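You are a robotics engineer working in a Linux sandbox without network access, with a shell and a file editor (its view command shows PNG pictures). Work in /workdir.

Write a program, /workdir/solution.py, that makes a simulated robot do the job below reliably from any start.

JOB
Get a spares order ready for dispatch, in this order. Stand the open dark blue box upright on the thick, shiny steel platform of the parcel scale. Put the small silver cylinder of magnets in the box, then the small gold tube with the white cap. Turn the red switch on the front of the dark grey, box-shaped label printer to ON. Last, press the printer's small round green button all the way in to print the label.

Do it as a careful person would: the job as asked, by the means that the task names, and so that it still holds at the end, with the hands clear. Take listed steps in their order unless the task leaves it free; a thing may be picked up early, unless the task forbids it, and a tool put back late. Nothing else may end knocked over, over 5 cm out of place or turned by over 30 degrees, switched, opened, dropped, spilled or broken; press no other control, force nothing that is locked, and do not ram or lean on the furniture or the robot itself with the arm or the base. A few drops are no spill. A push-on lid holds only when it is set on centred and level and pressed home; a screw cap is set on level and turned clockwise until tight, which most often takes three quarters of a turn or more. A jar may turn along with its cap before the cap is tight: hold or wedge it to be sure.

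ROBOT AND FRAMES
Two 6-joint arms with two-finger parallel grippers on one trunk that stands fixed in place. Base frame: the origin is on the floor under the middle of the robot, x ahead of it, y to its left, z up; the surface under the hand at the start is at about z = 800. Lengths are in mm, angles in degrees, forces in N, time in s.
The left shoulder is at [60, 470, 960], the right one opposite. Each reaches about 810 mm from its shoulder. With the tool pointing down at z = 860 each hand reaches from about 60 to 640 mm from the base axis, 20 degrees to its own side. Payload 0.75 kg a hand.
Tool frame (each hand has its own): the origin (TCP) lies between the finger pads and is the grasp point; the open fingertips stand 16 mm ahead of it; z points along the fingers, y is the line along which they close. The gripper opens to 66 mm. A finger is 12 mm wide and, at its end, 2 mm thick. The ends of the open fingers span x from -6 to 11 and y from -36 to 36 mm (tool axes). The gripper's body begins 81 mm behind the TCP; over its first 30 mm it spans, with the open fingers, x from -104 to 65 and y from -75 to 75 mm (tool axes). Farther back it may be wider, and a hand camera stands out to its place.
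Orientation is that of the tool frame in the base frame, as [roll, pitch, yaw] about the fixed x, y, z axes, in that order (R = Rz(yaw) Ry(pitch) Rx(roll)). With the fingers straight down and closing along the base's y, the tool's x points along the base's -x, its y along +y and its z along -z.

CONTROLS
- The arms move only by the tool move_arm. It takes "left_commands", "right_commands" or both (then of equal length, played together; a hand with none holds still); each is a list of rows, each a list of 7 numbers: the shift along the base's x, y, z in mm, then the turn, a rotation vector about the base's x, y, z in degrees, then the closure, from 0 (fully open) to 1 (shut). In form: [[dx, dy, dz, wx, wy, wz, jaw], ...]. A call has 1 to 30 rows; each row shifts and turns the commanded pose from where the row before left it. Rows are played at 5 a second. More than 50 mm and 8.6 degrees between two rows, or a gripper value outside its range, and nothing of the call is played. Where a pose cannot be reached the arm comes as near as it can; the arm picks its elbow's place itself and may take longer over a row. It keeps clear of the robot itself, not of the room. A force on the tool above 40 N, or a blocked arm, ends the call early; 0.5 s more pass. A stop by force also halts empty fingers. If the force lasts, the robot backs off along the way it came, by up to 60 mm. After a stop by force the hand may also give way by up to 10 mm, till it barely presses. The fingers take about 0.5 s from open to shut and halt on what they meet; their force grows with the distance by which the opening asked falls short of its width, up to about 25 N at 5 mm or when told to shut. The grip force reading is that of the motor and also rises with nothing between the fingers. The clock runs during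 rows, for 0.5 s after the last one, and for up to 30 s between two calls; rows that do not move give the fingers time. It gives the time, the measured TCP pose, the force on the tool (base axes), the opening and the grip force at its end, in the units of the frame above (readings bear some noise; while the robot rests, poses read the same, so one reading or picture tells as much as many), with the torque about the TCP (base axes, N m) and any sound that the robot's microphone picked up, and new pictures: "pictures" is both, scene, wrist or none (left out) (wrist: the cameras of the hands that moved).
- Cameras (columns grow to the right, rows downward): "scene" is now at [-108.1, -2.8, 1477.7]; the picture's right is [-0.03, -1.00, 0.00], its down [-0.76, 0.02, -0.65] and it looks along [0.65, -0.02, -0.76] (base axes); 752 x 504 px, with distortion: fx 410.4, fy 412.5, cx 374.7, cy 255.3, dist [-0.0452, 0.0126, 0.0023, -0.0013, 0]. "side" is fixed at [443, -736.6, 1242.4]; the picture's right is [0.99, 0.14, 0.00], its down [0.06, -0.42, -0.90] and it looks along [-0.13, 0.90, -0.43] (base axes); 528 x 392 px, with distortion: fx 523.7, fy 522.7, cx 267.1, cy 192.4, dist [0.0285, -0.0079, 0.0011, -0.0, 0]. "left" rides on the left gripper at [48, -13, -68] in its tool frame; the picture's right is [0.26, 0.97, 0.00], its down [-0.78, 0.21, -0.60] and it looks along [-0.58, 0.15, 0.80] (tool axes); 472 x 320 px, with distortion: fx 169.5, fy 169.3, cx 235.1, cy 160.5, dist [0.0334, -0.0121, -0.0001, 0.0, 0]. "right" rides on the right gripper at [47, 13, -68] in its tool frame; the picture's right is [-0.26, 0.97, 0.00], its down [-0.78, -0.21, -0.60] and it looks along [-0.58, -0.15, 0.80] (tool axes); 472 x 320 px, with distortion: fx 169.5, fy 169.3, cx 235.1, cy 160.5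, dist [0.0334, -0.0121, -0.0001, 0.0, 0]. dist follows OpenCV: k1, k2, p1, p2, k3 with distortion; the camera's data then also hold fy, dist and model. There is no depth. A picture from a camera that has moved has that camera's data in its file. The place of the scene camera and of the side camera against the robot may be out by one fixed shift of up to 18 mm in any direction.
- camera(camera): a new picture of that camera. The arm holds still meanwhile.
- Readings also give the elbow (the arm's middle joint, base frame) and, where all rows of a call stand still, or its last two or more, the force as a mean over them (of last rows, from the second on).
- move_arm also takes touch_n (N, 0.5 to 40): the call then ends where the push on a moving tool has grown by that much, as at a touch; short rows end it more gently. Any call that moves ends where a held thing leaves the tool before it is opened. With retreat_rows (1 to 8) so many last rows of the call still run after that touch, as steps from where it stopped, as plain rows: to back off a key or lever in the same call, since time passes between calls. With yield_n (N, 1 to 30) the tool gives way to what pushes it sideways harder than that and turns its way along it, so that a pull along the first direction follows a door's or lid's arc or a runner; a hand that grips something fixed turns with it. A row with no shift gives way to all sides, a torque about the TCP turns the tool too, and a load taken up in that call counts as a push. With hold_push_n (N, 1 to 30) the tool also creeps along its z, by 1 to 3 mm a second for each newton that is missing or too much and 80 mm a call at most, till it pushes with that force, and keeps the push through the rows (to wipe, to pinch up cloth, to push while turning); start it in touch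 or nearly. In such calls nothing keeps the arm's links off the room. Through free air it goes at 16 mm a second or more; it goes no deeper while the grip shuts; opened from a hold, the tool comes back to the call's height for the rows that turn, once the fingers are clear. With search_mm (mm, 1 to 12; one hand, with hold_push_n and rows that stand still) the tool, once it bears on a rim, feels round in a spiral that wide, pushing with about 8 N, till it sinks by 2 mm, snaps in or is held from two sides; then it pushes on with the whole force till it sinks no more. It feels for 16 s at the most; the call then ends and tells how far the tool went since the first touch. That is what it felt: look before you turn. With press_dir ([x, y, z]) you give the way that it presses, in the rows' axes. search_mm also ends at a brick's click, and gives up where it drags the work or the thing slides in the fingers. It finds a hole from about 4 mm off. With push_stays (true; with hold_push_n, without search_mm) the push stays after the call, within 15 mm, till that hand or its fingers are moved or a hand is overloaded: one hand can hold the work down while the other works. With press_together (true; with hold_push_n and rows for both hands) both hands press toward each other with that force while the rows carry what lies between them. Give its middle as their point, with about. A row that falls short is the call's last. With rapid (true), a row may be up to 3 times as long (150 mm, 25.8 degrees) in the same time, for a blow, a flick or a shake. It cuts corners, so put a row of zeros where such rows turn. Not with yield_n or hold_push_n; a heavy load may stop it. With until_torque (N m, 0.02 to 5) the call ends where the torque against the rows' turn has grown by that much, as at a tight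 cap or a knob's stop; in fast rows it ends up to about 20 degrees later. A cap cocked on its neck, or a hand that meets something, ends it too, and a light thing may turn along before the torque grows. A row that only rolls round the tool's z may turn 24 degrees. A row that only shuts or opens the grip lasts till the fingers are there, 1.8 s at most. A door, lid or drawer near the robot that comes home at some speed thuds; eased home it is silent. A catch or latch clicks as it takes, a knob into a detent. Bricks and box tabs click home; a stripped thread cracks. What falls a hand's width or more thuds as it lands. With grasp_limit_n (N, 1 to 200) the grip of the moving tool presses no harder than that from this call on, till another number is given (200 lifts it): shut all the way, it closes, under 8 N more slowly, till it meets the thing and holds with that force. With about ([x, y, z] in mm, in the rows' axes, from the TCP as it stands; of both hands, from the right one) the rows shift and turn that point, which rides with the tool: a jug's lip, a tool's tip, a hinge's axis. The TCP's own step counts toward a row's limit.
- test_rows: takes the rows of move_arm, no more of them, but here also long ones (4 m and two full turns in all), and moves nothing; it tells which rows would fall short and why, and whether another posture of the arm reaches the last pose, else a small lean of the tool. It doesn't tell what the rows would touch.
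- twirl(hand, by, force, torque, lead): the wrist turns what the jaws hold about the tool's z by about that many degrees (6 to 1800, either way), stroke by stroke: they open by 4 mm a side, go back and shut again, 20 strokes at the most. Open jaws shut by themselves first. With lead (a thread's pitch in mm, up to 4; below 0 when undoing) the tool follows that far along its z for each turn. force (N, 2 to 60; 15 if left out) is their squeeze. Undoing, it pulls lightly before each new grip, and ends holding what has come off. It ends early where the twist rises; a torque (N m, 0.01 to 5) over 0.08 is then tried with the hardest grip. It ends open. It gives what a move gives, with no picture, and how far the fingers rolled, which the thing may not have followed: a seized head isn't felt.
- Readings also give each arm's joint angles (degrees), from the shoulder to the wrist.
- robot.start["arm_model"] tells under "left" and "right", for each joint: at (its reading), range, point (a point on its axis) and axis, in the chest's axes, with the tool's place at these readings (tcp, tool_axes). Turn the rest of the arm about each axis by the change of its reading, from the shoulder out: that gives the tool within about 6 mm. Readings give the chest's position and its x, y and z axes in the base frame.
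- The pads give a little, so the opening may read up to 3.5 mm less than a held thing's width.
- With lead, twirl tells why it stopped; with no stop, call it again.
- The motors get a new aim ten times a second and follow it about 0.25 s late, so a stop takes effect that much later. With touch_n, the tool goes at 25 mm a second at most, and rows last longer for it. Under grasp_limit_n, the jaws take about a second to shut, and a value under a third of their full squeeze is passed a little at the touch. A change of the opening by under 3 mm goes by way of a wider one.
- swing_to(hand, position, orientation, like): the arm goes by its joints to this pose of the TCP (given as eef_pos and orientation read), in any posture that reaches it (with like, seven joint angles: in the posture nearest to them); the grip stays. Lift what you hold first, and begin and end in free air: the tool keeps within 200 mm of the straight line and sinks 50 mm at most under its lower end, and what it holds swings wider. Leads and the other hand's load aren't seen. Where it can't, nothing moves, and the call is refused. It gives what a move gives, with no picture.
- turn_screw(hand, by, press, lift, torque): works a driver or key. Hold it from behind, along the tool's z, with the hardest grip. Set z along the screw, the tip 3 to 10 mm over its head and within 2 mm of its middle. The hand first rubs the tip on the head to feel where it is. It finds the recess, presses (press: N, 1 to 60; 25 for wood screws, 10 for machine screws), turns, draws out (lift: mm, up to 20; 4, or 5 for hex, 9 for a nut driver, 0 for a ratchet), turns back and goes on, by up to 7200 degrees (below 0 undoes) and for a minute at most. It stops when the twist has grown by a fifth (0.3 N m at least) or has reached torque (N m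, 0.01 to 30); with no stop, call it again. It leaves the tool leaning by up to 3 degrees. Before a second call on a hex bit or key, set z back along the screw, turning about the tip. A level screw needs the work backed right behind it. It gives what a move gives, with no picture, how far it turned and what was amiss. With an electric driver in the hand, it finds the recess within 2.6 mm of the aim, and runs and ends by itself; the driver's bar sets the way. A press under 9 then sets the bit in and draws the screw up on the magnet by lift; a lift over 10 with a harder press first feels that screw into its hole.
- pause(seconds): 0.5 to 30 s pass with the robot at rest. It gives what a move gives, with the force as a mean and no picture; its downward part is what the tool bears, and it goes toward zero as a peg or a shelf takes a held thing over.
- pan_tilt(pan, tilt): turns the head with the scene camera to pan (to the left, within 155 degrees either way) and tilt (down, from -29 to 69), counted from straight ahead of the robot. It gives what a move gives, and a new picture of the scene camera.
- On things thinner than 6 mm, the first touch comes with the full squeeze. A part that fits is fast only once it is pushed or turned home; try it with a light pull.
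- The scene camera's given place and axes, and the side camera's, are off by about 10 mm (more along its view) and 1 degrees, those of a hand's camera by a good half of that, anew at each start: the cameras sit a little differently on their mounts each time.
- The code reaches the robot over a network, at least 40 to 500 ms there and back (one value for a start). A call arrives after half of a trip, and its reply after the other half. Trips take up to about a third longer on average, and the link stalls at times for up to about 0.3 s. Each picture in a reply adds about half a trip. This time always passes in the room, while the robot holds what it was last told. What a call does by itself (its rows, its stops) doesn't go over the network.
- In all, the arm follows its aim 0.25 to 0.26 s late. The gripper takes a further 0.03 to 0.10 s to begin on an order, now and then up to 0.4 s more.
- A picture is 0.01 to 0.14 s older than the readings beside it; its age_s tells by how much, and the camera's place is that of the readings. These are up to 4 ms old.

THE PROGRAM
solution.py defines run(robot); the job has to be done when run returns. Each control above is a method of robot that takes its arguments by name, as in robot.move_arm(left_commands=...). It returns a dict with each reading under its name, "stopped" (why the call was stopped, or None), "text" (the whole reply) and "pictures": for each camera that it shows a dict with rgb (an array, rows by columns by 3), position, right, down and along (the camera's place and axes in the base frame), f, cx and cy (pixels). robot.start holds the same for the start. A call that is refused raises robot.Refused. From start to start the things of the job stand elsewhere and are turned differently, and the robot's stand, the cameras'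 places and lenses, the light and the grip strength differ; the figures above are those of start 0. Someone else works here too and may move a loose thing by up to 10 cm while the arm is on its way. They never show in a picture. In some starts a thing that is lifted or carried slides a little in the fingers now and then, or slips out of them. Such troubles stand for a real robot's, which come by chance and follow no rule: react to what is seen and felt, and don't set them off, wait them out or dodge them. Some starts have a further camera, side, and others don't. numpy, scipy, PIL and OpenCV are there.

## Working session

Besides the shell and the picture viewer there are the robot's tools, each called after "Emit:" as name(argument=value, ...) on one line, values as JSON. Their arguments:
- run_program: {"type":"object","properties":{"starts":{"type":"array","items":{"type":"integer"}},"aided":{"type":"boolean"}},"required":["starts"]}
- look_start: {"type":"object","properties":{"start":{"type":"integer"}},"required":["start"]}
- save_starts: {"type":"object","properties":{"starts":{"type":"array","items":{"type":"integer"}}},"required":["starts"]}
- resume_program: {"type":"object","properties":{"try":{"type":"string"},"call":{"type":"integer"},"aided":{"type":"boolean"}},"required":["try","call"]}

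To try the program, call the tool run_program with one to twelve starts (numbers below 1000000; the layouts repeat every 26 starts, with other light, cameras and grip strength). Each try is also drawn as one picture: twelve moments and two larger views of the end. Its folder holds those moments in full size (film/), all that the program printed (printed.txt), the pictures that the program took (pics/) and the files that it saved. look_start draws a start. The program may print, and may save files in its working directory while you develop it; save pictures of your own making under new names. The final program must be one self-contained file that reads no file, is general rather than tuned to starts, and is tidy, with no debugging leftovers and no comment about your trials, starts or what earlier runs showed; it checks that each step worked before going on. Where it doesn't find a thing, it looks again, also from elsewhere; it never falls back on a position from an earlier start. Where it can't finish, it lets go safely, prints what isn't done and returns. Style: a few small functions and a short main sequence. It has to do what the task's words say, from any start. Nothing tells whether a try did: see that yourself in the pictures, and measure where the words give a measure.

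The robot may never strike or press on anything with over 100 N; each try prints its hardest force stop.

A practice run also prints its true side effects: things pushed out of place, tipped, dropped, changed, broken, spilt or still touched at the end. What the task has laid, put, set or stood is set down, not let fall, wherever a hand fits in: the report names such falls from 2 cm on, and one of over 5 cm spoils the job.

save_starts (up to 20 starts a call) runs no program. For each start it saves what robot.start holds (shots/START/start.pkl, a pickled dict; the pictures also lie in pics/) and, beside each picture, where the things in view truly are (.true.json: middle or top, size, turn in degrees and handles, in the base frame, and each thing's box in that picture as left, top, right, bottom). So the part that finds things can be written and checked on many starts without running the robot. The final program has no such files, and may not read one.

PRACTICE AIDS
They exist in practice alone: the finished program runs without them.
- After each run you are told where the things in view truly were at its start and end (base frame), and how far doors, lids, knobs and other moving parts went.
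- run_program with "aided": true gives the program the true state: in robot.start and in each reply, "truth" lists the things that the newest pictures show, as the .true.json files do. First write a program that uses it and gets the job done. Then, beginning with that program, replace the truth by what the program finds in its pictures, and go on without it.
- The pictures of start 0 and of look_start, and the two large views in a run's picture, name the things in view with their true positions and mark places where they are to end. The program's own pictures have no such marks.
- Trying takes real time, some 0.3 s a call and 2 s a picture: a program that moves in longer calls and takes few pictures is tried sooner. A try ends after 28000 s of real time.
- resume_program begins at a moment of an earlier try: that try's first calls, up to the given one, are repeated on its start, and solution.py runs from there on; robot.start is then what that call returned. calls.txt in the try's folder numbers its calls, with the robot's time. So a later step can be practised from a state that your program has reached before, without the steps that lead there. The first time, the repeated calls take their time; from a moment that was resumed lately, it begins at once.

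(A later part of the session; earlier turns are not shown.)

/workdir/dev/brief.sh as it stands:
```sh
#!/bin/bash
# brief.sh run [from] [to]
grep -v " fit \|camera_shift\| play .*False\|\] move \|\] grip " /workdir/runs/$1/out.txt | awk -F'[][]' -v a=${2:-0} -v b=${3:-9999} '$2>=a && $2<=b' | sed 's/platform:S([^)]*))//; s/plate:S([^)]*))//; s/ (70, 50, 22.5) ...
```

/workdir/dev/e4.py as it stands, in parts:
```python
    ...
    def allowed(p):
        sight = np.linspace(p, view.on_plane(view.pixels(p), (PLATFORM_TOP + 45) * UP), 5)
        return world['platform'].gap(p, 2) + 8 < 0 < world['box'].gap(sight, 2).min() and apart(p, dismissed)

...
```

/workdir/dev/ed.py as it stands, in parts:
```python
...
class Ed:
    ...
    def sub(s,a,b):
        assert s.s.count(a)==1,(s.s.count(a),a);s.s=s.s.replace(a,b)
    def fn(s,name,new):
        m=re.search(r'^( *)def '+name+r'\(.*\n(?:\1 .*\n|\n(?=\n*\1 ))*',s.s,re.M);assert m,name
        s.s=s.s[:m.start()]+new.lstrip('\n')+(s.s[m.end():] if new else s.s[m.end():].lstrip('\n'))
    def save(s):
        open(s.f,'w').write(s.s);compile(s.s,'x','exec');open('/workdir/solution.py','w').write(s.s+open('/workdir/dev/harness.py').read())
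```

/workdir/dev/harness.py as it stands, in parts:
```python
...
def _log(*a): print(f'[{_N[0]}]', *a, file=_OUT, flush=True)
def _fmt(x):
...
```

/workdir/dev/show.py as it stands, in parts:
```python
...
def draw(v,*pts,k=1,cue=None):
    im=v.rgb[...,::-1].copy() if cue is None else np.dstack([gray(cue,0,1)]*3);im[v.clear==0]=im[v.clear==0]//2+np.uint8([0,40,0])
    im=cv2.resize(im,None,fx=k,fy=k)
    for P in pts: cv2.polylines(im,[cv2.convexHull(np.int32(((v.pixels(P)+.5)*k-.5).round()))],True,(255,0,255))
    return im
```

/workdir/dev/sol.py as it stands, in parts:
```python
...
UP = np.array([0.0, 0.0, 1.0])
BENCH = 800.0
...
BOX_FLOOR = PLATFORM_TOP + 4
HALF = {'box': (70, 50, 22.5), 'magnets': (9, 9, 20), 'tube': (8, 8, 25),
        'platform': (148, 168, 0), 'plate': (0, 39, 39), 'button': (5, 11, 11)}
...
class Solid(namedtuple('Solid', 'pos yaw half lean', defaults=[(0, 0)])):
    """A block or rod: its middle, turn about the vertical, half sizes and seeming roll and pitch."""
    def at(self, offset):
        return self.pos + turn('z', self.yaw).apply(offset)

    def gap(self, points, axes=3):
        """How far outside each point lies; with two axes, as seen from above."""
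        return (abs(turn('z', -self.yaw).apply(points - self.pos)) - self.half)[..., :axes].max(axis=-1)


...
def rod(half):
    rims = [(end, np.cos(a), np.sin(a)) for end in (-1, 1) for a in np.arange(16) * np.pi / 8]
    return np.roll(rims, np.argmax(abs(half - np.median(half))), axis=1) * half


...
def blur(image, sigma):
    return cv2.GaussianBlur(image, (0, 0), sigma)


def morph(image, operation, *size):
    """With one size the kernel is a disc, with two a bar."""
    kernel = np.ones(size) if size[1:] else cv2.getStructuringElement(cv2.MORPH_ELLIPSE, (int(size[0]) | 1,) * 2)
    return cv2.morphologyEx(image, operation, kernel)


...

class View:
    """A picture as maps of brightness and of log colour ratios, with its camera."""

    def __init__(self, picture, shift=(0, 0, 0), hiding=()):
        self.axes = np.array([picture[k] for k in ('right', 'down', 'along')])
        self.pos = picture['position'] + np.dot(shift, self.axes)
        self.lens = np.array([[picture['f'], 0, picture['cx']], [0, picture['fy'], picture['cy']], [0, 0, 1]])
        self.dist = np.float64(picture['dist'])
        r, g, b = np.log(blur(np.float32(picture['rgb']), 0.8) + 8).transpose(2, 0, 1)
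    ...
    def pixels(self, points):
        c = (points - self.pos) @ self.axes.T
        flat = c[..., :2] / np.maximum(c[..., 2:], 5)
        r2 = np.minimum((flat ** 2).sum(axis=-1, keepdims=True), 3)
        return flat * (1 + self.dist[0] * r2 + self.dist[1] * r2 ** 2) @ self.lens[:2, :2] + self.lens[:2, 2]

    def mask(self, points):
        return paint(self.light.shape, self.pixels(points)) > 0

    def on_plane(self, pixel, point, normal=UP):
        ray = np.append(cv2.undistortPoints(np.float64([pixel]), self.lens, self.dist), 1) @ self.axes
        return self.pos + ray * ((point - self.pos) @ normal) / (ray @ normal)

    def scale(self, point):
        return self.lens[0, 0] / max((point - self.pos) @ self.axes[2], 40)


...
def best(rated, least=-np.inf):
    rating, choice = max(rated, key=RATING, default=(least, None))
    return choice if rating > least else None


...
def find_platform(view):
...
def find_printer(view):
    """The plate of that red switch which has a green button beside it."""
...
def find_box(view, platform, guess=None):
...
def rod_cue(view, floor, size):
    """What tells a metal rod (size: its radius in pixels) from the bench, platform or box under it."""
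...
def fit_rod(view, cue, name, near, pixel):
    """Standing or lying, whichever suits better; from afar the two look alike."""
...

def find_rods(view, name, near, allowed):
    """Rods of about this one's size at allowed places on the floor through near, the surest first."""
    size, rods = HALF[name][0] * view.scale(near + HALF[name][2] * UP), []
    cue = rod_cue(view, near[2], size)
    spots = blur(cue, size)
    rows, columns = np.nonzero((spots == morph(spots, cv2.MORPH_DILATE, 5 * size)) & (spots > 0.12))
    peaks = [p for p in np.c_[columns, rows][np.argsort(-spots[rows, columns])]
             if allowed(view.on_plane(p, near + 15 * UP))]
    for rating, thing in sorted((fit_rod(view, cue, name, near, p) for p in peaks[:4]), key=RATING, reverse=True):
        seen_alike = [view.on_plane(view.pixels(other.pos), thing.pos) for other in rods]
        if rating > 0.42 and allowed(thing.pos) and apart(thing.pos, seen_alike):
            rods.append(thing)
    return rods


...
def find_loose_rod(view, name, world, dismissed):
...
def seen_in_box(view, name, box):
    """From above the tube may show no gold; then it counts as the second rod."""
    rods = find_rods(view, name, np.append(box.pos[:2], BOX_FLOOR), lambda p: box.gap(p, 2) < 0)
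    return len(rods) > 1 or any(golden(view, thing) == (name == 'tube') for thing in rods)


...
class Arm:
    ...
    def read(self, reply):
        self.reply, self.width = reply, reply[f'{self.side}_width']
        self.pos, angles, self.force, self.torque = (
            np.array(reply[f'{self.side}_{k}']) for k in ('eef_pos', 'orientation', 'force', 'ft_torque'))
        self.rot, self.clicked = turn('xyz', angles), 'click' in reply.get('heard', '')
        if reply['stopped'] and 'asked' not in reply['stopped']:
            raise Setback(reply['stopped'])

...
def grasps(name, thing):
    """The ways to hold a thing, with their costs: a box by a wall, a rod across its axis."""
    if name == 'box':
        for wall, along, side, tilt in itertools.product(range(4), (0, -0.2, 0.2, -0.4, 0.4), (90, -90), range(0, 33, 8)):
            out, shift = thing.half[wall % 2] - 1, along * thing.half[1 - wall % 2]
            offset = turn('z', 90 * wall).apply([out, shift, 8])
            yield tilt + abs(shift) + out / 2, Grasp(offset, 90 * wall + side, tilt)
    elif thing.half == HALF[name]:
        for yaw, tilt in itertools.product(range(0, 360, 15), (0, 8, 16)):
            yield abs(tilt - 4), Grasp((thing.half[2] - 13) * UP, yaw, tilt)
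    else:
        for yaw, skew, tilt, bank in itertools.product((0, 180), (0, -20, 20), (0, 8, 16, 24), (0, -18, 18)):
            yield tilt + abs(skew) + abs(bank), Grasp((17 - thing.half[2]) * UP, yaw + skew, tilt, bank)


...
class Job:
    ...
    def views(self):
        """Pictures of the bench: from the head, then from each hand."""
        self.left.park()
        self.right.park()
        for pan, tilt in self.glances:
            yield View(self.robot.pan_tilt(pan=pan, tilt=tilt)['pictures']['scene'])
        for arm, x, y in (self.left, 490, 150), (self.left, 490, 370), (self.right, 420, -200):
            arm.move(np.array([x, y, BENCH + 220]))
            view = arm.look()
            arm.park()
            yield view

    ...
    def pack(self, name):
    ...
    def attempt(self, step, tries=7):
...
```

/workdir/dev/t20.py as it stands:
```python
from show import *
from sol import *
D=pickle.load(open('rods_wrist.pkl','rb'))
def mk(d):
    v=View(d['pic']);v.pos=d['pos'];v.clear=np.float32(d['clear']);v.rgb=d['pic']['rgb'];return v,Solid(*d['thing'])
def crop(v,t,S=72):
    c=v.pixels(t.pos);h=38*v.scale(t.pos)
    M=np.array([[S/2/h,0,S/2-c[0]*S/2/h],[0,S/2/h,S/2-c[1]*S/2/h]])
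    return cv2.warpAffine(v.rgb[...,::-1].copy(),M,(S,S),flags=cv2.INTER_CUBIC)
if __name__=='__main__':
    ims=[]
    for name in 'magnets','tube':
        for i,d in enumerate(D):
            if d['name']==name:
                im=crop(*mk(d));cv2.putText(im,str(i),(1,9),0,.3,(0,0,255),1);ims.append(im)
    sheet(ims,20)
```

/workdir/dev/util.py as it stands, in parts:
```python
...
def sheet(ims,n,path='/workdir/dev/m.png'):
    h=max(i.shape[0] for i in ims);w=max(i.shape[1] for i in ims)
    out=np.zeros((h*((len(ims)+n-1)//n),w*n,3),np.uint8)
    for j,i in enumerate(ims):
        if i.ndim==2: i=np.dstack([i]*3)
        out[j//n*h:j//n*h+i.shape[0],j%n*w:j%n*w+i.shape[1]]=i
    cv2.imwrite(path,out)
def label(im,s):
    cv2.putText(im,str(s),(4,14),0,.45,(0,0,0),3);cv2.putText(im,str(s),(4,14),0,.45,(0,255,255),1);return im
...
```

View /workdir/runs/033_start226/film.png

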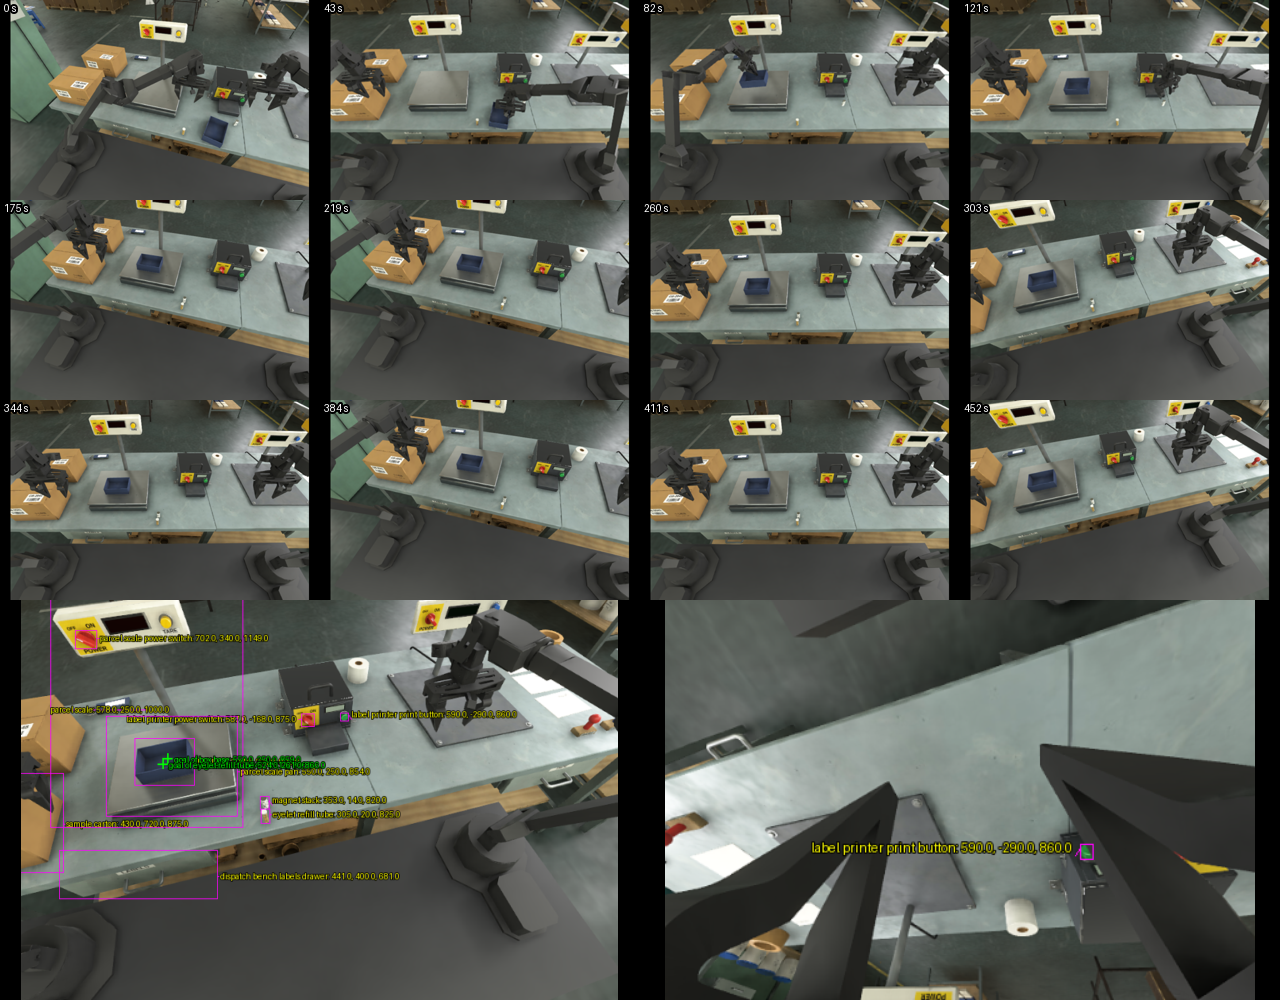

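```bash
cd /workdir/dev && cat util.py | head -60; cat > t40.py <<'E'
from show import *
import sol
from sol import *
V=views('033_start226')
ks=[k for k in V if k>125]
print([(k,V[k].cam) for k in ks])
mag=Solid(np.array([353,14,820.]),0,HALF['magnets']);tube=Solid(np.array([305,20,825.]),0,HALF['tube'])
ims=[]
for k in ks[:6]:
    v=V[k]; near=v.on_plane(v.lens[:2,2],BENCH*UP); size=9*v.scale(near+20*UP)
    cue=rod_cue(v,BENCH,size)
    c=v.pixels(mag.pos).round().astype(int); print(k,v.cam,c,size, v.scale(mag.pos)*9)
    for im in draw(v),draw(v,cue=cue):
        if v.cam=='scene':
            im=cv2.resize(im[c[1]-40:c[1]+40,c[0]-59:c[0]+59],None,fx=4,fy=4)
        ims.append(label(im.copy(),f'{k}'))
sheet(ims,4)
E
python t40.py; ./brief.sh 033_start226 120 190 | head -40
```

```text
import numpy as np,cv2,pickle,json,glob
from scipy.spatial.transform import Rotation as Rot
np.set_printoptions(precision=1,suppress=True,linewidth=200)
def proj(p,X):
    X=np.atleast_2d(X).astype(float)
    R=np.array([p['right'],p['down'],p['along']]);c=(X-p['position'])@R.T
    z=np.maximum(c[:,2],1e-3)
    x,y=c[:,0]/z,c[:,1]/z;k1,k2,p1,p2,k3=p['dist'];r=np.minimum(x*x+y*y,4);s=1+k1*r+k2*r*r
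    return np.c_[p['f']*(x*s+2*p1*x*y+p2*(r+2*x*x))+p['cx'],p['fy']*(y*s+p1*(r+2*y*y)+2*p2*x*y)+p['cy']]
def wire(t):
    n=t['name'];out=[]
    a=np.linspace(0,2*np.pi,24)
    if n in('box base',):
        c=np.array(t['centre']);R=Rot.from_euler('z',t['yaw'],degrees=True).as_matrix()
        for z in t['foot_top_z']:
            out.append(np.array([[70,50,0],[70,-50,0],[-70,-50,0],[-70,50,0],[70,50,0]])@R.T+[c[0],c[1],z])
    if n in('magnet stack','eyelet refill tube'):
        c=t['centre'];r=t['size'][0]/2
        for z in t['foot_top_z']: out.append(np.c_[c[0]+r*np.cos(a),c[1]+r*np.sin(a),z+0*a])
    if n=='parcel scale platform':
        out.append(np.array([[140,160,0],[140,-160,0],[-140,-160,0],[-140,160,0],[140,160,0]])+t['top'])
    if n in('label printer power switch','label printer print button'):
        c=t['handles'][0];out.append(np.c_[c[0]+0*a,c[1]+10*np.cos(a),c[2]+10*np.sin(a)])
    return out
def overlay(p,truth,k=1):
    im=cv2.resize(p['rgb'][...,::-1].copy(),None,fx=k,fy=k,interpolation=cv2.INTER_CUBIC)
    for t in truth:
        for w in wire(t):
            if ((w-p['position'])@p['along']).min()<5: continue
            cv2.polylines(im,[np.round(((proj(p,w)+.5)*k-.5)*16).astype(np.int32)],False,(0,0,255),1,cv2.LINE_AA,4)
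    return im
def sheet(ims,n,path='/workdir/dev/m.png'):
    h=max(i.shape[0] for i in ims);w=max(i.shape[1] for i in ims)
    out=np.zeros((h*((len(ims)+n-1)//n),w*n,3),np.uint8)
    for j,i in enumerate(ims):
        if i.ndim==2: i=np.dstack([i]*3)
        out[j//n*h:j//n*h+i.shape[0],j%n*w:j%n*w+i.shape[1]]=i
    cv2.imwrite(path,out)
def label(im,s):
    cv2.putText(im,str(s),(4,14),0,.45,(0,0,0),3);cv2.putText(im,str(s),(4,14),0,.45,(0,255,255),1);return im
def pose(r,h): return np.array(r[h+'_eef_pos']),Rot.from_euler('xyz',r[h+'_orientation'],degrees=True).as_matrix()
def logs(pat='../runs/00[68]_*'):
    for d in sorted(glob.glob(pat)):
        try: yield d.split('/')[-1],pickle.load(open(d+'/log.pkl','rb'))
        except FileNotFoundError: pass
def gray(x,lo=-1,hi=1): return (np.clip((x-lo)/(hi-lo),0,1)*255).astype(np.uint8)
[(139, 'scene'), (140, 'scene'), (141, 'scene'), (143, 'left'), (147, 'left'), (151, 'right'), (154, 'scene'), (156, 'left'), (159, 'left'), (162, 'scene'), (163, 'scene'), (164, 'scene'), (166, 'left'), (170, 'left'), (174, 'right'), (177, 'scene'), (179, 'left'), (182, 'left'), (185, 'scene'), (186, 'scene'), (187, 'scene'), (189, 'left'), (193, 'left'), (197, 'right'), (200, 'scene'), (202, 'left'), (205, 'left'), (208, 'scene'), (209, 'scene'), (210, 'scene'), (212, 'left'), (216, 'left'), (220, 'right'), (223, 'scene'), (225, 'left'), (228, 'left'), (231, 'scene'), (232, 'scene'), (233, 'scene'), (235, 'left'), (239, 'left'), (243, 'right'), (246, 'scene'), (248, 'left'), (251, 'left'), (254, 'scene'), (255, 'scene'), (256, 'scene'), (258, 'left'), (262, 'left'), (266, 'right'), (269, 'scene'), (271, 'left'), (274, 'left'), (277, 'scene'), (278, 'scene'), (279, 'scene'), (281, 'left'), (285, 'left'), (289, 'right')]
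139 scene [368 287] 3.774189478091901 4.098647969954799
140 scene [435 248] 4.159066638259285 4.14568509187895
141 scene [302 251] 4.159403318298189 4.167243702882578
143 left [ 114 -207] 4.328975912597727 12.61817021660476
147 left [-277 -326] 4.5673600841979205 14.758427913555028
151 right [434 -50] 4.5180697372705705 9.026546675100532
[153] survey RAISED could not find the magnets
[154] survey box -> { box:S([503.9 243.7 880.7] 96) tube:S([291.7 11. 825. ] 0 (8, 8, 25))} 
[156] find_again box -> S([527. 255. 879.5] 90) 
[156] seen_in_box magnets S([527. 255. 879.5] 90) -> False 
[159] find_again box -> S([525.7 253. 879.3] 90) 
[159] seen_in_box magnets S([525.7 253. 879.3] 90) -> False 
[176] survey RAISED could not find the magnets
[177] survey box -> { box:S([513.3 247.8 881. ] -84) tube:S([289.7 13.4 825. ] 0 (8, 8, 25))} 
[179] find_again box -> S([526.8 255.1 879.8] -90) 
[179] seen_in_box magnets S([526.8 255.1 879.8] -90) -> False 
[182] find_again box -> S([525. 253.8 880. ] -91) 
[182] seen_in_box magnets S([525. 253.8 880. ] -91) -> False 
```

View /workdir/dev/m.png

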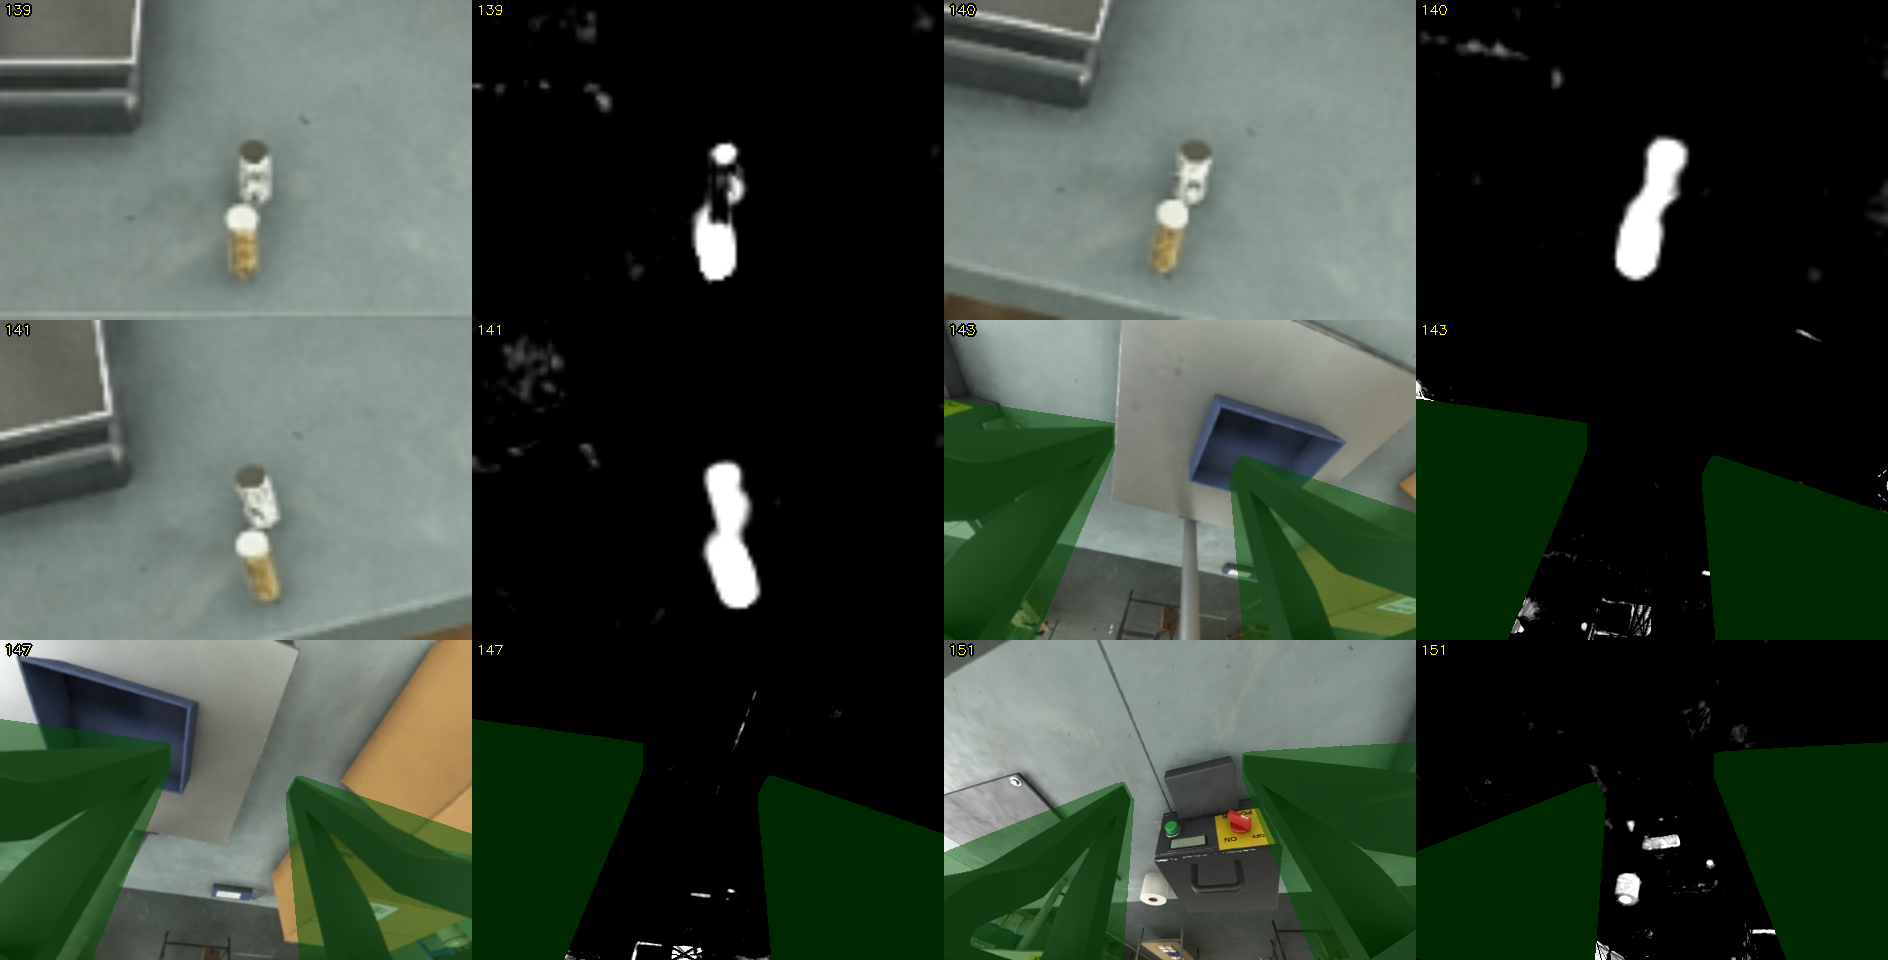

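```bash
cd /workdir/dev && cat t28.py; cat ed.py; nproc; cp sol.py sol_033.py; time python t28.py 2>&1 | tail -30
```

```text
from show import *
from sol import *
from t20 import crop,mk,D as W
from multiprocessing import Pool
D=pickle.load(open('scenes.pkl','rb'));B=pickle.load(open('inbox.pkl','rb'))
def a(i):
    v,t=mk(W[i]);n=W[i]['name']
    try: u=find_again(v,n,{n:t})
    except Unseen: return f'W{i} unseen'
    if norm(u.pos-t.pos)>2.5: return f'W{i} {norm(u.pos-t.pos):.1f}'
def b(i):
    v,box=mk(B[i]);return B[i]['name'][0]+B[i]['was'][0]+':'+str(seen_in_box(v,B[i]['name'],box))[0]+''.join('mg'[int(golden(v,t))] for t in find_rods(v,B[i]['name'],np.append(box.pos[:2], BOX_FLOOR), lambda p: box.gap(p, 2) < 0))
def c(i):
    d=D[i];v=View(d['pic']);v.rgb=d['pic']['rgb'];w={k:Solid(*x) for k,x in d['world'].items()};o={}
    for n in 'magnets','tube':
        t=find_loose_rod(v,n,w,[])
        if t: w[n]=t;o[n]=im=crop(v,t,40);im[:3,:3]=(0,0,255) if t.half[0]>10 else 0
    return o
with Pool(2) as P:
    print([x for x in P.map(a,range(len(W))) if x])
    from collections import Counter
    print(Counter(P.map(b,range(len(B)))))
    C=P.map(c,range(0,len(D),4));print(sum('magnets' in o for o in C),sum('tube' in o for o in C))
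sheet([o[n] for n in ('magnets','tube') for o in C if n in o],35)
import re
class Ed:
    def __init__(s,f='/workdir/dev/sol.py'): s.f=f;s.s=open(f).read()
    def sub(s,a,b):
        assert s.s.count(a)==1,(s.s.count(a),a);s.s=s.s.replace(a,b)
    def fn(s,name,new):
        m=re.search(r'^( *)def '+name+r'\(.*\n(?:\1 .*\n|\n(?=\n*\1 ))*',s.s,re.M);assert m,name
        s.s=s.s[:m.start()]+new.lstrip('\n')+(s.s[m.end():] if new else s.s[m.end():].lstrip('\n'))
    def save(s):
        open(s.f,'w').write(s.s);compile(s.s,'x','exec');open('/workdir/solution.py','w').write(s.s+open('/workdir/dev/harness.py').read())
2
['W153 unseen', 'W173 unseen', 'W174 unseen', 'W175 unseen', 'W177 unseen', 'W178 unseen', 'W233 unseen']
Counter({'mT:Tm': 22, 'tT:Tmm': 19, 'mF:F': 9, 'tF:Fm': 6, 'tT:Tgm': 2})
44 53
real	1m10.945s
user	2m12.050s
sys	0m2.118s
```

```bash
cd /workdir/dev && python - <<'E'
from ed import *
e=Ed()
e.fn('find_rods','''
def find_rods(view, name, near, allowed):
    """Rods of about this one's size at allowed places on the floor through near, the surest first."""
    size = HALF[name][0] * view.scale(near + HALF[name][2] * UP)
    cue = rod_cue(view, near[2], size)
    for _ in range(4):
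        pixels = [p for p in peaks(cue, size) if allowed(view.on_plane(p, near + 15 * UP))]
        fits = [fit_rod(view, cue, name, near, p) for p in pixels[:4]]
        found = best([(rating, thing) for rating, thing in fits if allowed(thing.pos)], 0.42)
        if not found:
            return
        yield found
        cue[view.mask(found.at(rod(np.add(found.half, 4))))] = 0  # two rods may touch in the picture
''')
e.sub('''class View:''','''def peaks(image, size):
    """The middles of an image's bright spots of about this radius, the brightest first."""
    spots = blur(image, size)
    rows, columns = np.nonzero((spots == morph(spots, cv2.MORPH_DILATE, 5 * size)) & (spots > 0.12))
    return np.c_[columns, rows][np.argsort(-spots[rows, columns])]


class View:''')
e.sub("rods = find_rods(view, name, np.append(box.pos[:2], BOX_FLOOR), lambda p: box.gap(p, 2) < 0)","rods = list(find_rods(view, name, np.append(box.pos[:2], BOX_FLOOR), lambda p: box.gap(p, 2) < 0))")
e.sub('''        for arm, x, y in (self.left, 490, 150), (self.left, 490, 370), (self.right, 420, -200):
''','''        for x, y in (330, 110), (330, -150), (490, 150), (490, 370), (420, -200):
            arm = self.left if y > 0 else self.right
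''')
e.save()
E
time python t28.py 2>&1 | tail -30
cat > t41.py <<'E'
from show import *
import sol,time
from sol import *
V=views('033_start226')
for k in [k for k in V if k>125 and V[k].cam=='scene'][:12]:
    v=V[k];t=time.time()
    w={'platform':find_platform(v),'plate':find_printer(v)};w['box']=find_box(v,w['platform'])
    for n in 'magnets','tube':
        f=find_loose_rod(v,n,w,[])
        if f:w[n]=f
    print(k,[(n,w[n].pos,w[n].half) for n in('magnets','tube') if n in w],round(time.time()-t,1))
E
python t41.py
```

```text
['W153 unseen', 'W173 unseen', 'W174 unseen', 'W175 unseen', 'W177 unseen', 'W178 unseen', 'W233 unseen']
Counter({'mT:Tm': 22, 'tT:Tmm': 19, 'mF:F': 9, 'tF:Fm': 6, 'tT:Tgm': 2})
44 53
139 [('tube', array([296.3,  11.4, 825. ]), (8, 8, 25))] 1.2
140 [('magnets', array([350.1,   7.9, 820. ]), (9, 9, 20)), ('tube', array([298.9,  13.5, 825. ]), (8, 8, 25))] 0.9
141 [('magnets', array([342.5,   5.5, 820. ]), (9, 9, 20)), ('tube', array([291.3,  11. , 825. ]), (8, 8, 25))] 0.7
154 [('magnets', array([342.5,   5.4, 820. ]), (9, 9, 20)), ('tube', array([291.7,  11. , 825. ]), (8, 8, 25))] 0.7
162 [('magnets', array([341.6,   5.2, 820. ]), (9, 9, 20)), ('tube', array([291.7,  11.2, 825. ]), (8, 8, 25))] 0.7
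163 [('tube', array([296.2,  11.3, 825. ]), (8, 8, 25))] 1.2
164 [('magnets', array([350.3,   8.4, 820. ]), (9, 9, 20)), ('tube', array([298.1,  14. , 825. ]), (8, 8, 25))] 0.7
177 [('magnets', array([350.5,   8. , 820. ]), (9, 9, 20)), ('tube', array([298.4,  14.1, 825. ]), (8, 8, 25))] 0.7
185 [('magnets', array([350.5,   7.8, 820. ]), (9, 9, 20)), ('tube', array([298.1,  13.6, 825. ]), (8, 8, 25))] 0.7
186 [('magnets', array([341.9,   4.8, 820. ]), (9, 9, 20)), ('tube', array([292.1,  10.8, 825. ]), (8, 8, 25))] 0.7
187 [('tube', array([296.2,  11.5, 825. ]), (8, 8, 25))] 1.2
200 [('tube', array([295.9,  11.6, 825. ]), (8, 8, 25))] 1.2
real	1m12.361s
user	2m14.864s
sys	0m1.900s
```

View /workdir/dev/m.png

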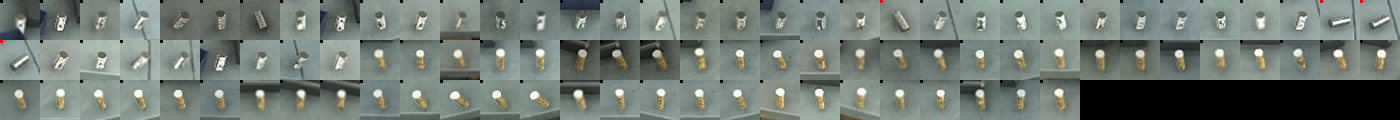

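Emit:
resume_program(try="033_start226", call=138)

```text
start 226: the program ran to its end; ended at 385 s after 159 calls; force stops 0; side effects: none; picture: runs/034_start226/film.png
truly, at the start (base frame, mm): box base middle [352.0, -143.0, 822.0], turned 167.0 degrees; parcel scale platform top [550.0, 250.0, 859.0], turned -90.0 degrees; magnet stack middle [440.0, -257.0, 820.0], turned -106.0 degrees; eyelet refill tube middle [305.0, 20.0, 825.0], turned 67.0 degrees; label printer power switch middle [587.0, -168.0, 875.0], turned to 0.0 degrees (shut 0.0, open 90.0); label printer print button middle [590.0, -290.0, 860.0], slid to -0.0 (shut 0.0, open 5.0); parcel scale pan middle [550.0, 250.0, 854.0], slid to 1.2 (shut -2.0, open 10.0); parcel scale middle [578.0, 250.0, 1000.0], turned -90.0 degrees; parcel scale tare button middle [705.0, 150.0, 1159.0], slid to -0.0 (shut 0.0, open 5.0); label printer lid middle [705.0, -220.0, 918.0], turned to -0.0 degrees (shut 0.0, open 100.0)
truly, at the end (base frame, mm): box base middle [524.0, 261.0, 883.0], turned 91.0 degrees; parcel scale platform top [550.0, 250.0, 859.0], turned -90.0 degrees; magnet stack middle [528.0, 231.0, 883.0], turned 135.0 degrees; eyelet refill tube middle [526.0, 290.0, 888.0], turned 39.0 degrees; label printer power switch middle [587.0, -168.0, 875.0], turned to 89.9 degrees (shut 0.0, open 90.0); label printer print button middle [590.0, -290.0, 860.0], slid to -0.0 (shut 0.0, open 5.0); sample carton middle [430.0, 720.0, 875.0], turned -88.0 degrees; parcel scale pan middle [550.0, 250.0, 854.0], slid to 1.4 (shut -2.0, open 10.0); parcel scale middle [578.0, 250.0, 1000.0], turned -90.0 degrees; dispatch bench labels drawer middle [441.0, 400.0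, 681.0], slid to 0.0 (shut 0.0, open 328.0); parcel scale power switch middle [702.0, 340.0, 1149.0], turned to 0.0 degrees (shut 0.0, open 90.0)
truly, parts that move: label printer power switch turns from 0 (shut) to 90 (open) degrees: 0 at the start, 0 to 90 on the way, 89.9 at the end; label printer print button slides from 0 (shut) to 5 (open) mm: -0 at the start, -0 to 5 on the way, -0 at the end; parcel scale pan slides from -2 (shut) to 10 (open) mm: 1.2 at the start, 1.2 to 3.3 on the way, 1.4 at the end; parcel scale tare button slides from 0 (shut) to 5 (open) mm: -0 at the start, -0 to -0 on the way, -0 at the end; label printer lid turns from 0 (shut) to 100 (open) degrees: -0 at the start, -0 to -0 on the way, -0 at the end; dispatch bench labels drawer slides from 0 (shut) to 328 (open) mm: 0 at the start, 0 to 0 on the way, 0 at the end; parcel scale power switch turns from 0 (shut) to 90 (open) degrees: 0 at the start, 0 to 0 on the way, 0 at the end; code scanner power switch turns from 0 (shut) to 90 (open) degrees: 0 at the start, 0 to 0 on the way, 0 at the end
The order is packed, the printer is on and its button was pressed all the way in.
```

```bash
cd /workdir/dev && cat > exp5.py <<'E'

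_flr = find_loose_rod
def find_loose_rod(view, name, world, dismissed):
    if view.light.shape[1] > 600: return None
    r = _flr(view, name, world, dismissed); _log('loose', name, _fmt(r)); return r
def _run(robot):
    job = Job(robot)
    print(job.attempt(lambda: job.pack('magnets'), 2), job.attempt(lambda: job.pack('tube'), 2))
E
cat sol.py harness.py exp5.py > ../solution.py
```

```text
(no output)
```

Emit:
resume_program(try="033_start226", call=138)

```text
start 226: the program ran to its end; ended at 341 s after 118 calls; force stops 0; side effects: none; picture: runs/035_start226/film.png
truly, at the start (base frame, mm): box base middle [352.0, -143.0, 822.0], turned 167.0 degrees; parcel scale platform top [550.0, 250.0, 859.0], turned -90.0 degrees; magnet stack middle [440.0, -257.0, 820.0], turned -106.0 degrees; eyelet refill tube middle [305.0, 20.0, 825.0], turned 67.0 degrees; label printer power switch middle [587.0, -168.0, 875.0], turned to 0.0 degrees (shut 0.0, open 90.0); label printer print button middle [590.0, -290.0, 860.0], slid to -0.0 (shut 0.0, open 5.0); parcel scale pan middle [550.0, 250.0, 854.0], slid to 1.2 (shut -2.0, open 10.0); parcel scale middle [578.0, 250.0, 1000.0], turned -90.0 degrees; parcel scale tare button middle [705.0, 150.0, 1159.0], slid to -0.0 (shut 0.0, open 5.0); label printer lid middle [705.0, -220.0, 918.0], turned to -0.0 degrees (shut 0.0, open 100.0)
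truly, at the end (base frame, mm): box base middle [524.0, 261.0, 883.0], turned 91.0 degrees; parcel scale platform top [550.0, 250.0, 859.0], turned -90.0 degrees; magnet stack middle [526.0, 233.0, 883.0], turned 135.0 degrees; eyelet refill tube middle [526.0, 290.0, 888.0], turned 39.0 degrees; label printer power switch middle [587.0, -168.0, 875.0], turned to 0.0 degrees (shut 0.0, open 90.0); label printer print button middle [590.0, -290.0, 860.0], slid to -0.0 (shut 0.0, open 5.0); parcel scale middle [578.0, 250.0, 1000.0], turned -90.0 degrees; parcel scale pan middle [550.0, 250.0, 854.0], slid to 1.4 (shut -2.0, open 10.0); parcel scale power switch middle [702.0, 340.0, 1149.0], turned to 0.0 degrees (shut 0.0, open 90.0); parcel scale tare button middle [705.0, 150.0, 1159.0], slid to -0.0 (shut 0.0, open 5.0); dispatch bench labels drawer middle [441.0, 400.0, 681.0], slid to 0.0 (shut 0.0, open 328.0)
truly, parts that move: label printer power switch turns from 0 (shut) to 90 (open) degrees: 0 at the start, 0 to 0 on the way, 0 at the end; label printer print button slides from 0 (shut) to 5 (open) mm: -0 at the start, -0 to -0 on the way, -0 at the end; parcel scale pan slides from -2 (shut) to 10 (open) mm: 1.2 at the start, 1.2 to 3.1 on the way, 1.4 at the end; parcel scale tare button slides from 0 (shut) to 5 (open) mm: -0 at the start, -0 to -0 on the way, -0 at the end; label printer lid turns from 0 (shut) to 100 (open) degrees: -0 at the start, -0 to -0 on the way, -0 at the end; parcel scale power switch turns from 0 (shut) to 90 (open) degrees: 0 at the start, 0 to 0 on the way, 0 at the end; dispatch bench labels drawer slides from 0 (shut) to 328 (open) mm: 0 at the start, 0 to 0 on the way, 0 at the end
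True True
```

```bash
cd /workdir/dev && cat sol.py harness.py > ../solution.py; ./brief.sh 035_start226 | grep -e loose -e survey; for s in 224 229 230; do echo == $s; ./brief.sh 033_start$s | grep -e survey -e RAISED -e relay_spot -e pointer -e seen_in | cut -c1-170; done; for s in 220 221 222 223 225 227 228 231; do echo -n "$s: "; ./brief.sh 033_start$s | grep -e pointer | sed 's/.*-> //' | tr '\n' ' '; echo; done
```

```text
[3] survey box -> { box:S([510.2 245.1 881. ] -84)} 
[17] loose magnets S([362.7 4.4 820. ] 0 (9, 9, 20))
[17] loose tube S([313.5 12.8 825. ] 0 (8, 8, 25))
[17] survey box magnets -> { box:S([510.6 245.4 880.9] 95) magnets:S([362.7 4.4 820. ] 0 (9, 9, 20)) tube:S([313.5 12.8 825. ] 0 (8, 8, 25))} 
[63] survey box -> { box:S([510.3 245.2 880.9] -84)} 
[77] loose magnets None
[77] loose tube S([313.6 12.9 825. ] 0 (8, 8, 25))
[77] survey box tube -> { box:S([510.3 245.3 880.9] -84) tube:S([313.6 12.9 825. ] 0 (8, 8, 25))} 
== 224
[7] survey box -> { box:S([ 390. -121.8 822.1] 6) magnets:S([ 301.4 -245.1 820. ] 0 (9, 9, 20)) tube:S([312.2 91.8 825. ] 0 (8, 8, 25))} 
[21] relay_spot left right box G([ -0. -49. 8.] 360 0) -> S([356.7 -60. 826.4] 6) 
[47] survey box box -> { box:S([357.2 -77.5 822.1] 7) magnets:S([ 301.7 -244.7 820. ] 0 (9, 9, 20)) tube:S([312.3 91.8 825. ] 0 (8, 8, 25))} 
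[90] survey box -> { box:S([514. 217.6 881. ] -88) magnets:S([ 301.6 -244.6 820. ] 0 (9, 9, 20)) tube:S([312. 91.8 825. ] 0 (8, 8, 25))} 
[91] survey box -> { box:S([514. 217.6 881.1] -88) magnets:S([ 301.6 -244.6 820. ] 0 (9, 9, 20)) tube:S([311.9 91.8 825. ] 0 (8, 8, 25))} 
[105] relay_spot left right magnets G([0. 0. 7.] 45 0) -> S([298.3 0. 820. ] 0 (9, 9, 20)) 
[130] survey box magnets -> { box:S([514. 217.6 881.1] -88) magnets:S([301.3 -16.9 820. ] 0 (9, 9, 20)) tube:S([312. 91.8 825. ] 0 (8, 8, 25))} 
[181] seen_in_box magnets S([495.4 233.6 879.2] -91) -> True 
[184] survey box -> { box:S([498.8 219.2 881.1] -88) tube:S([312. 91.8 825. ] 0 (8, 8, 25))} 
[226] seen_in_box tube S([495.2 233.5 879.6] -91) -> True 
[229] survey -> { box:S([498.8 219.3 881.1] -89)} 
[234] pointer_angle S([ 590.1 -251. 879. ] -1 (0, 39, 39)) -> -50.30 
[238] pointer_angle S([ 595.9 -251.8 882.2] -1 (0, 39, 39)) -> -43.92 
[241] pointer_angle S([ 600.1 -249. 881.8] -0 (0, 39, 39)) -> -47.32 
[270] pointer_angle S([ 594. -252.6 882.3] -1 (0, 39, 39)) -> 46.55 
[273] pointer_angle S([ 592.5 -252.4 880.3] 0 (0, 39, 39)) -> 47.54 
== 229
[7] survey box -> { box:S([492.7 -44.8 821.8] -62) magnets:S([ 377.9 -123.9 820. ] 0 (9, 9, 20)) tube:S([286.9 111. 825. ] 0 (8, 8, 25))} 
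[21] relay_spot left right box G([ -0. -49. 8.] 180 8) -> S([328.3 0. 819.5] -94) 
[47] survey box box -> { box:S([322.1 -0.9 821.8] 86) magnets:S([ 377.6 -123.4 820. ] 0 (9, 9, 20)) tube:S([287.6 111.7 825. ] 0 (8, 8, 25))} 
[86] survey box -> { box:S([484.2 242.5 880.9] -84) magnets:S([ 377.8 -123.6 820. ] 0 (9, 9, 20)) tube:S([287.7 111.1 825. ] 0 (8, 8, 25))} 
[87] survey box -> { box:S([484.8 242.4 881. ] -87) magnets:S([ 377.7 -123.7 820. ] 0 (9, 9, 20)) tube:S([287.6 111.2 825. ] 0 (8, 8, 25))} 
[101] relay_spot left right magnets G([0. 0. 7.] 45 0) -> S([287. 0. 820.] 30 (9, 9, 20)) 
[103] play RAISED stopped in row 2 (right hand): the held thing left the tool; the commanded pose is now the measured one
[109] survey box -> { box:S([482.1 240.5 880.8] 91) magnets:S([ 369. -127.9 820. ] 0 (9, 9, 20)) tube:S([285. 110.5 825. ] 0 (8, 8, 25))} 
[123] relay_spot left right magnets G([0. 0. 7.] 45 0) -> S([288. 0. 820.] 30 (9, 9, 20)) 
[148] survey box magnets -> { box:S([482.1 240.8 880.8] -87) magnets:S([278.9 2.2 820. ] 0 (9, 9, 20)) tube:S([285.3 110.5 825. ] 0 (8, 8, 25))} 
[189] seen_in_box magnets S([501.3 244. 879.6] -91) -> True 
[192] survey box -> { box:S([482.1 241.1 880.8] 92) tube:S([285. 110.5 825. ] 0 (8, 8, 25))} 
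[232] seen_in_box tube S([501.9 243.2 879.5] 88) -> True 
[235] survey -> { box:S([481.9 240.3 880.8] -88)} 
[240] pointer_angle S([ 593.2 -170.3 880.8] 3 (0, 39, 39)) -> -44.09 
[243] pointer_angle S([ 597.3 -167.6 879.3] 2 (0, 39, 39)) -> -47.03 
[246] pointer_angle S([ 599.2 -167.2 879. ] 2 (0, 39, 39)) -> -43.66 
[272] pointer_angle S([ 596.9 -170.3 878.9] 1 (0, 39, 39)) -> 45.08 
[275] pointer_angle S([ 594.2 -170.8 880.7] 3 (0, 39, 39)) -> 43.81 
== 230
[7] survey box -> { box:S([439.6 -72.2 822. ] -25) magnets:S([ 474.5 -172. 820. ] 0 (9, 9, 20)) tube:S([311.4 50.8 825. ] 0 (8, 8, 25))} 
[21] relay_spot left right box G([ -0. -49. 8.] 360 0) -> S([369.7 -80. 817.8] 10) 
[46] survey box box -> { box:S([361.6 -76.9 822.1] -1) magnets:S([ 473.8 -172.6 820. ] 0 (9, 9, 20)) tube:S([311.2 50.8 825. ] 0 (8, 8, 25))} 
[98] survey box -> { box:S([510.7 226.9 880.9] -94) magnets:S([ 474.2 -172.4 820. ] 0 (9, 9, 20)) tube:S([312.2 50.8 825. ] 0 (8, 8, 25))} 
[99] survey box -> { box:S([510.3 227. 881. ] -94) magnets:S([ 473.8 -171.8 820. ] 0 (9, 9, 20)) tube:S([311.4 50.6 825. ] 0 (8, 8, 25))} 
[114] relay_spot left right magnets G([0. 0. 7.] 330 16) -> S([317. -20. 820.] 90 (9, 9, 20)) 
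[143] survey box magnets -> { box:S([510.6 227. 880.9] -93) magnets:S([303.4 -30.7 820. ] 0 (9, 9, 20)) tube:S([311.7 51.1 825. ] 0 (8, 8, 25))} 
[185] seen_in_box magnets S([517.6 224.8 879.4] -93) -> True 
[188] survey box -> { box:S([510.7 227.1 880.9] -93) tube:S([311.5 51. 825. ] 0 (8, 8, 25))} 
[232] seen_in_box tube S([518.5 224.2 879.6] -93) -> True 
[235] survey -> { box:S([510.9 226.6 880.9] -93)} 
[240] pointer_angle S([ 589.3 -181.4 888. ] 3 (0, 39, 39)) -> -42.30 
[244] pointer_angle S([ 593.2 -176.3 887.8] 2 (0, 39, 39)) -> -45.31 
[247] pointer_angle S([ 595.5 -179. 887.7] 1 (0, 39, 39)) -> -44.75 
[271] pointer_angle S([ 595.7 -181.4 887.9] 3 (0, 39, 39)) -> 39.20 
[275] pointer_angle S([ 595.2 -179.4 888.4] 2 (0, 39, 39)) -> 39.93 
[279] pointer_angle S([ 597.7 -184. 886.1] 3 (0, 39, 39)) -> 40.80 
[297] pointer_angle S([ 594.7 -181.4 887.1] 4 (0, 39, 39)) -> 45.15 
[300] pointer_angle S([ 597.5 -183.1 893.8] 1 (0, 39, 39)) -> 50.41 
220: -46.24  -43.19  -45.45  46.00  44.29  
221: -48.93  -45.29  -43.70  44.67  42.61  
222: -44.43  -50.51  -47.89  45.74  44.39  
223: -46.26  -43.08  -45.98  45.78  46.98  
225: -48.46  -45.83  -45.27  43.83  43.97  
227: -45.41  -44.27  -46.67  46.59  48.75  
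228: -44.59  -44.74  -45.36  45.23  44.14  
231: -46.30  -46.31  -45.54  46.58  45.86  
```

```bash
cd /workdir/dev && python - <<'E'
import ast,re,collections
s=open('sol.py').read();t=ast.parse(s)
words=collections.Counter(re.findall(r'[A-Za-z_]\w*',s))
names=[n.name for n in ast.walk(t) if isinstance(n,(ast.FunctionDef,ast.ClassDef))]+[x.id for n in t.body if isinstance(n,ast.Assign) for x in n.targets]+[a.asname or a.name for n in t.body if isinstance(n,(ast.Import,ast.ImportFrom)) for a in n.names]
print('unused',[n for n in names if words[n]<2])
for f in ast.walk(t):
    if isinstance(f,ast.FunctionDef):
        st={n.id for n in ast.walk(f) if isinstance(n,ast.Name) and isinstance(n.ctx,ast.Store)}|{a.arg for a in f.args.args}
        ld={n.id for n in ast.walk(f) if isinstance(n,ast.Name) and isinstance(n.ctx,ast.Load)}
        if st-ld-{'_','self'}: print(f.name,st-ld-{'_','self'})
print(sorted(((f.end_lineno-f.lineno+1,f.name) for f in ast.walk(t) if isinstance(f,ast.FunctionDef)),reverse=True)[:6])
print([(i+1,len(l)) for i,l in enumerate(s.splitlines()) if len(l)>118])
E
grep -n "apart\|open(\|pickle\|truth" sol.py
```

```text
unused ['run']
[(22, 'pick'), (22, 'fit'), (18, 'survey'), (16, 'relay_spot'), (16, 'put_in_box'), (15, 'take')]
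[(531, 122)]
86:def apart(point, others):
382:        return (-300 < p[0] - platform.pos[0] < 150 and abs(p[1]) < 480 and apart(p, others)
386:        return platform.gap(p, 2) < -5 and apart(p, others)
```

```bash
cd /workdir/dev && python - <<'E'
from ed import *
e=Ed()
e.sub('''        for wall, along, side, tilt in itertools.product(range(4), (0, -0.2, 0.2, -0.4, 0.4), (90, -90), range(0, 33, 8)):
''','''        ways = itertools.product(range(4), (0, -0.2, 0.2, -0.4, 0.4), (90, -90), range(0, 33, 8))
        for wall, along, side, tilt in ways:
''')
e.save()
E
cp sol.py ../solution.py; md5sum ../solution.py; tail -5 ../solution.py
```

```text
cc6e58de38ae929011e52d188f6e8086  ../solution.py
    for done, step in enumerate(steps.values()):
        if not job.attempt(step):
            print('Not done: ' + '; '.join(list(steps)[done:]))
            return
    print('The order is packed, the printer is on and its button was pressed all the way in.')
```

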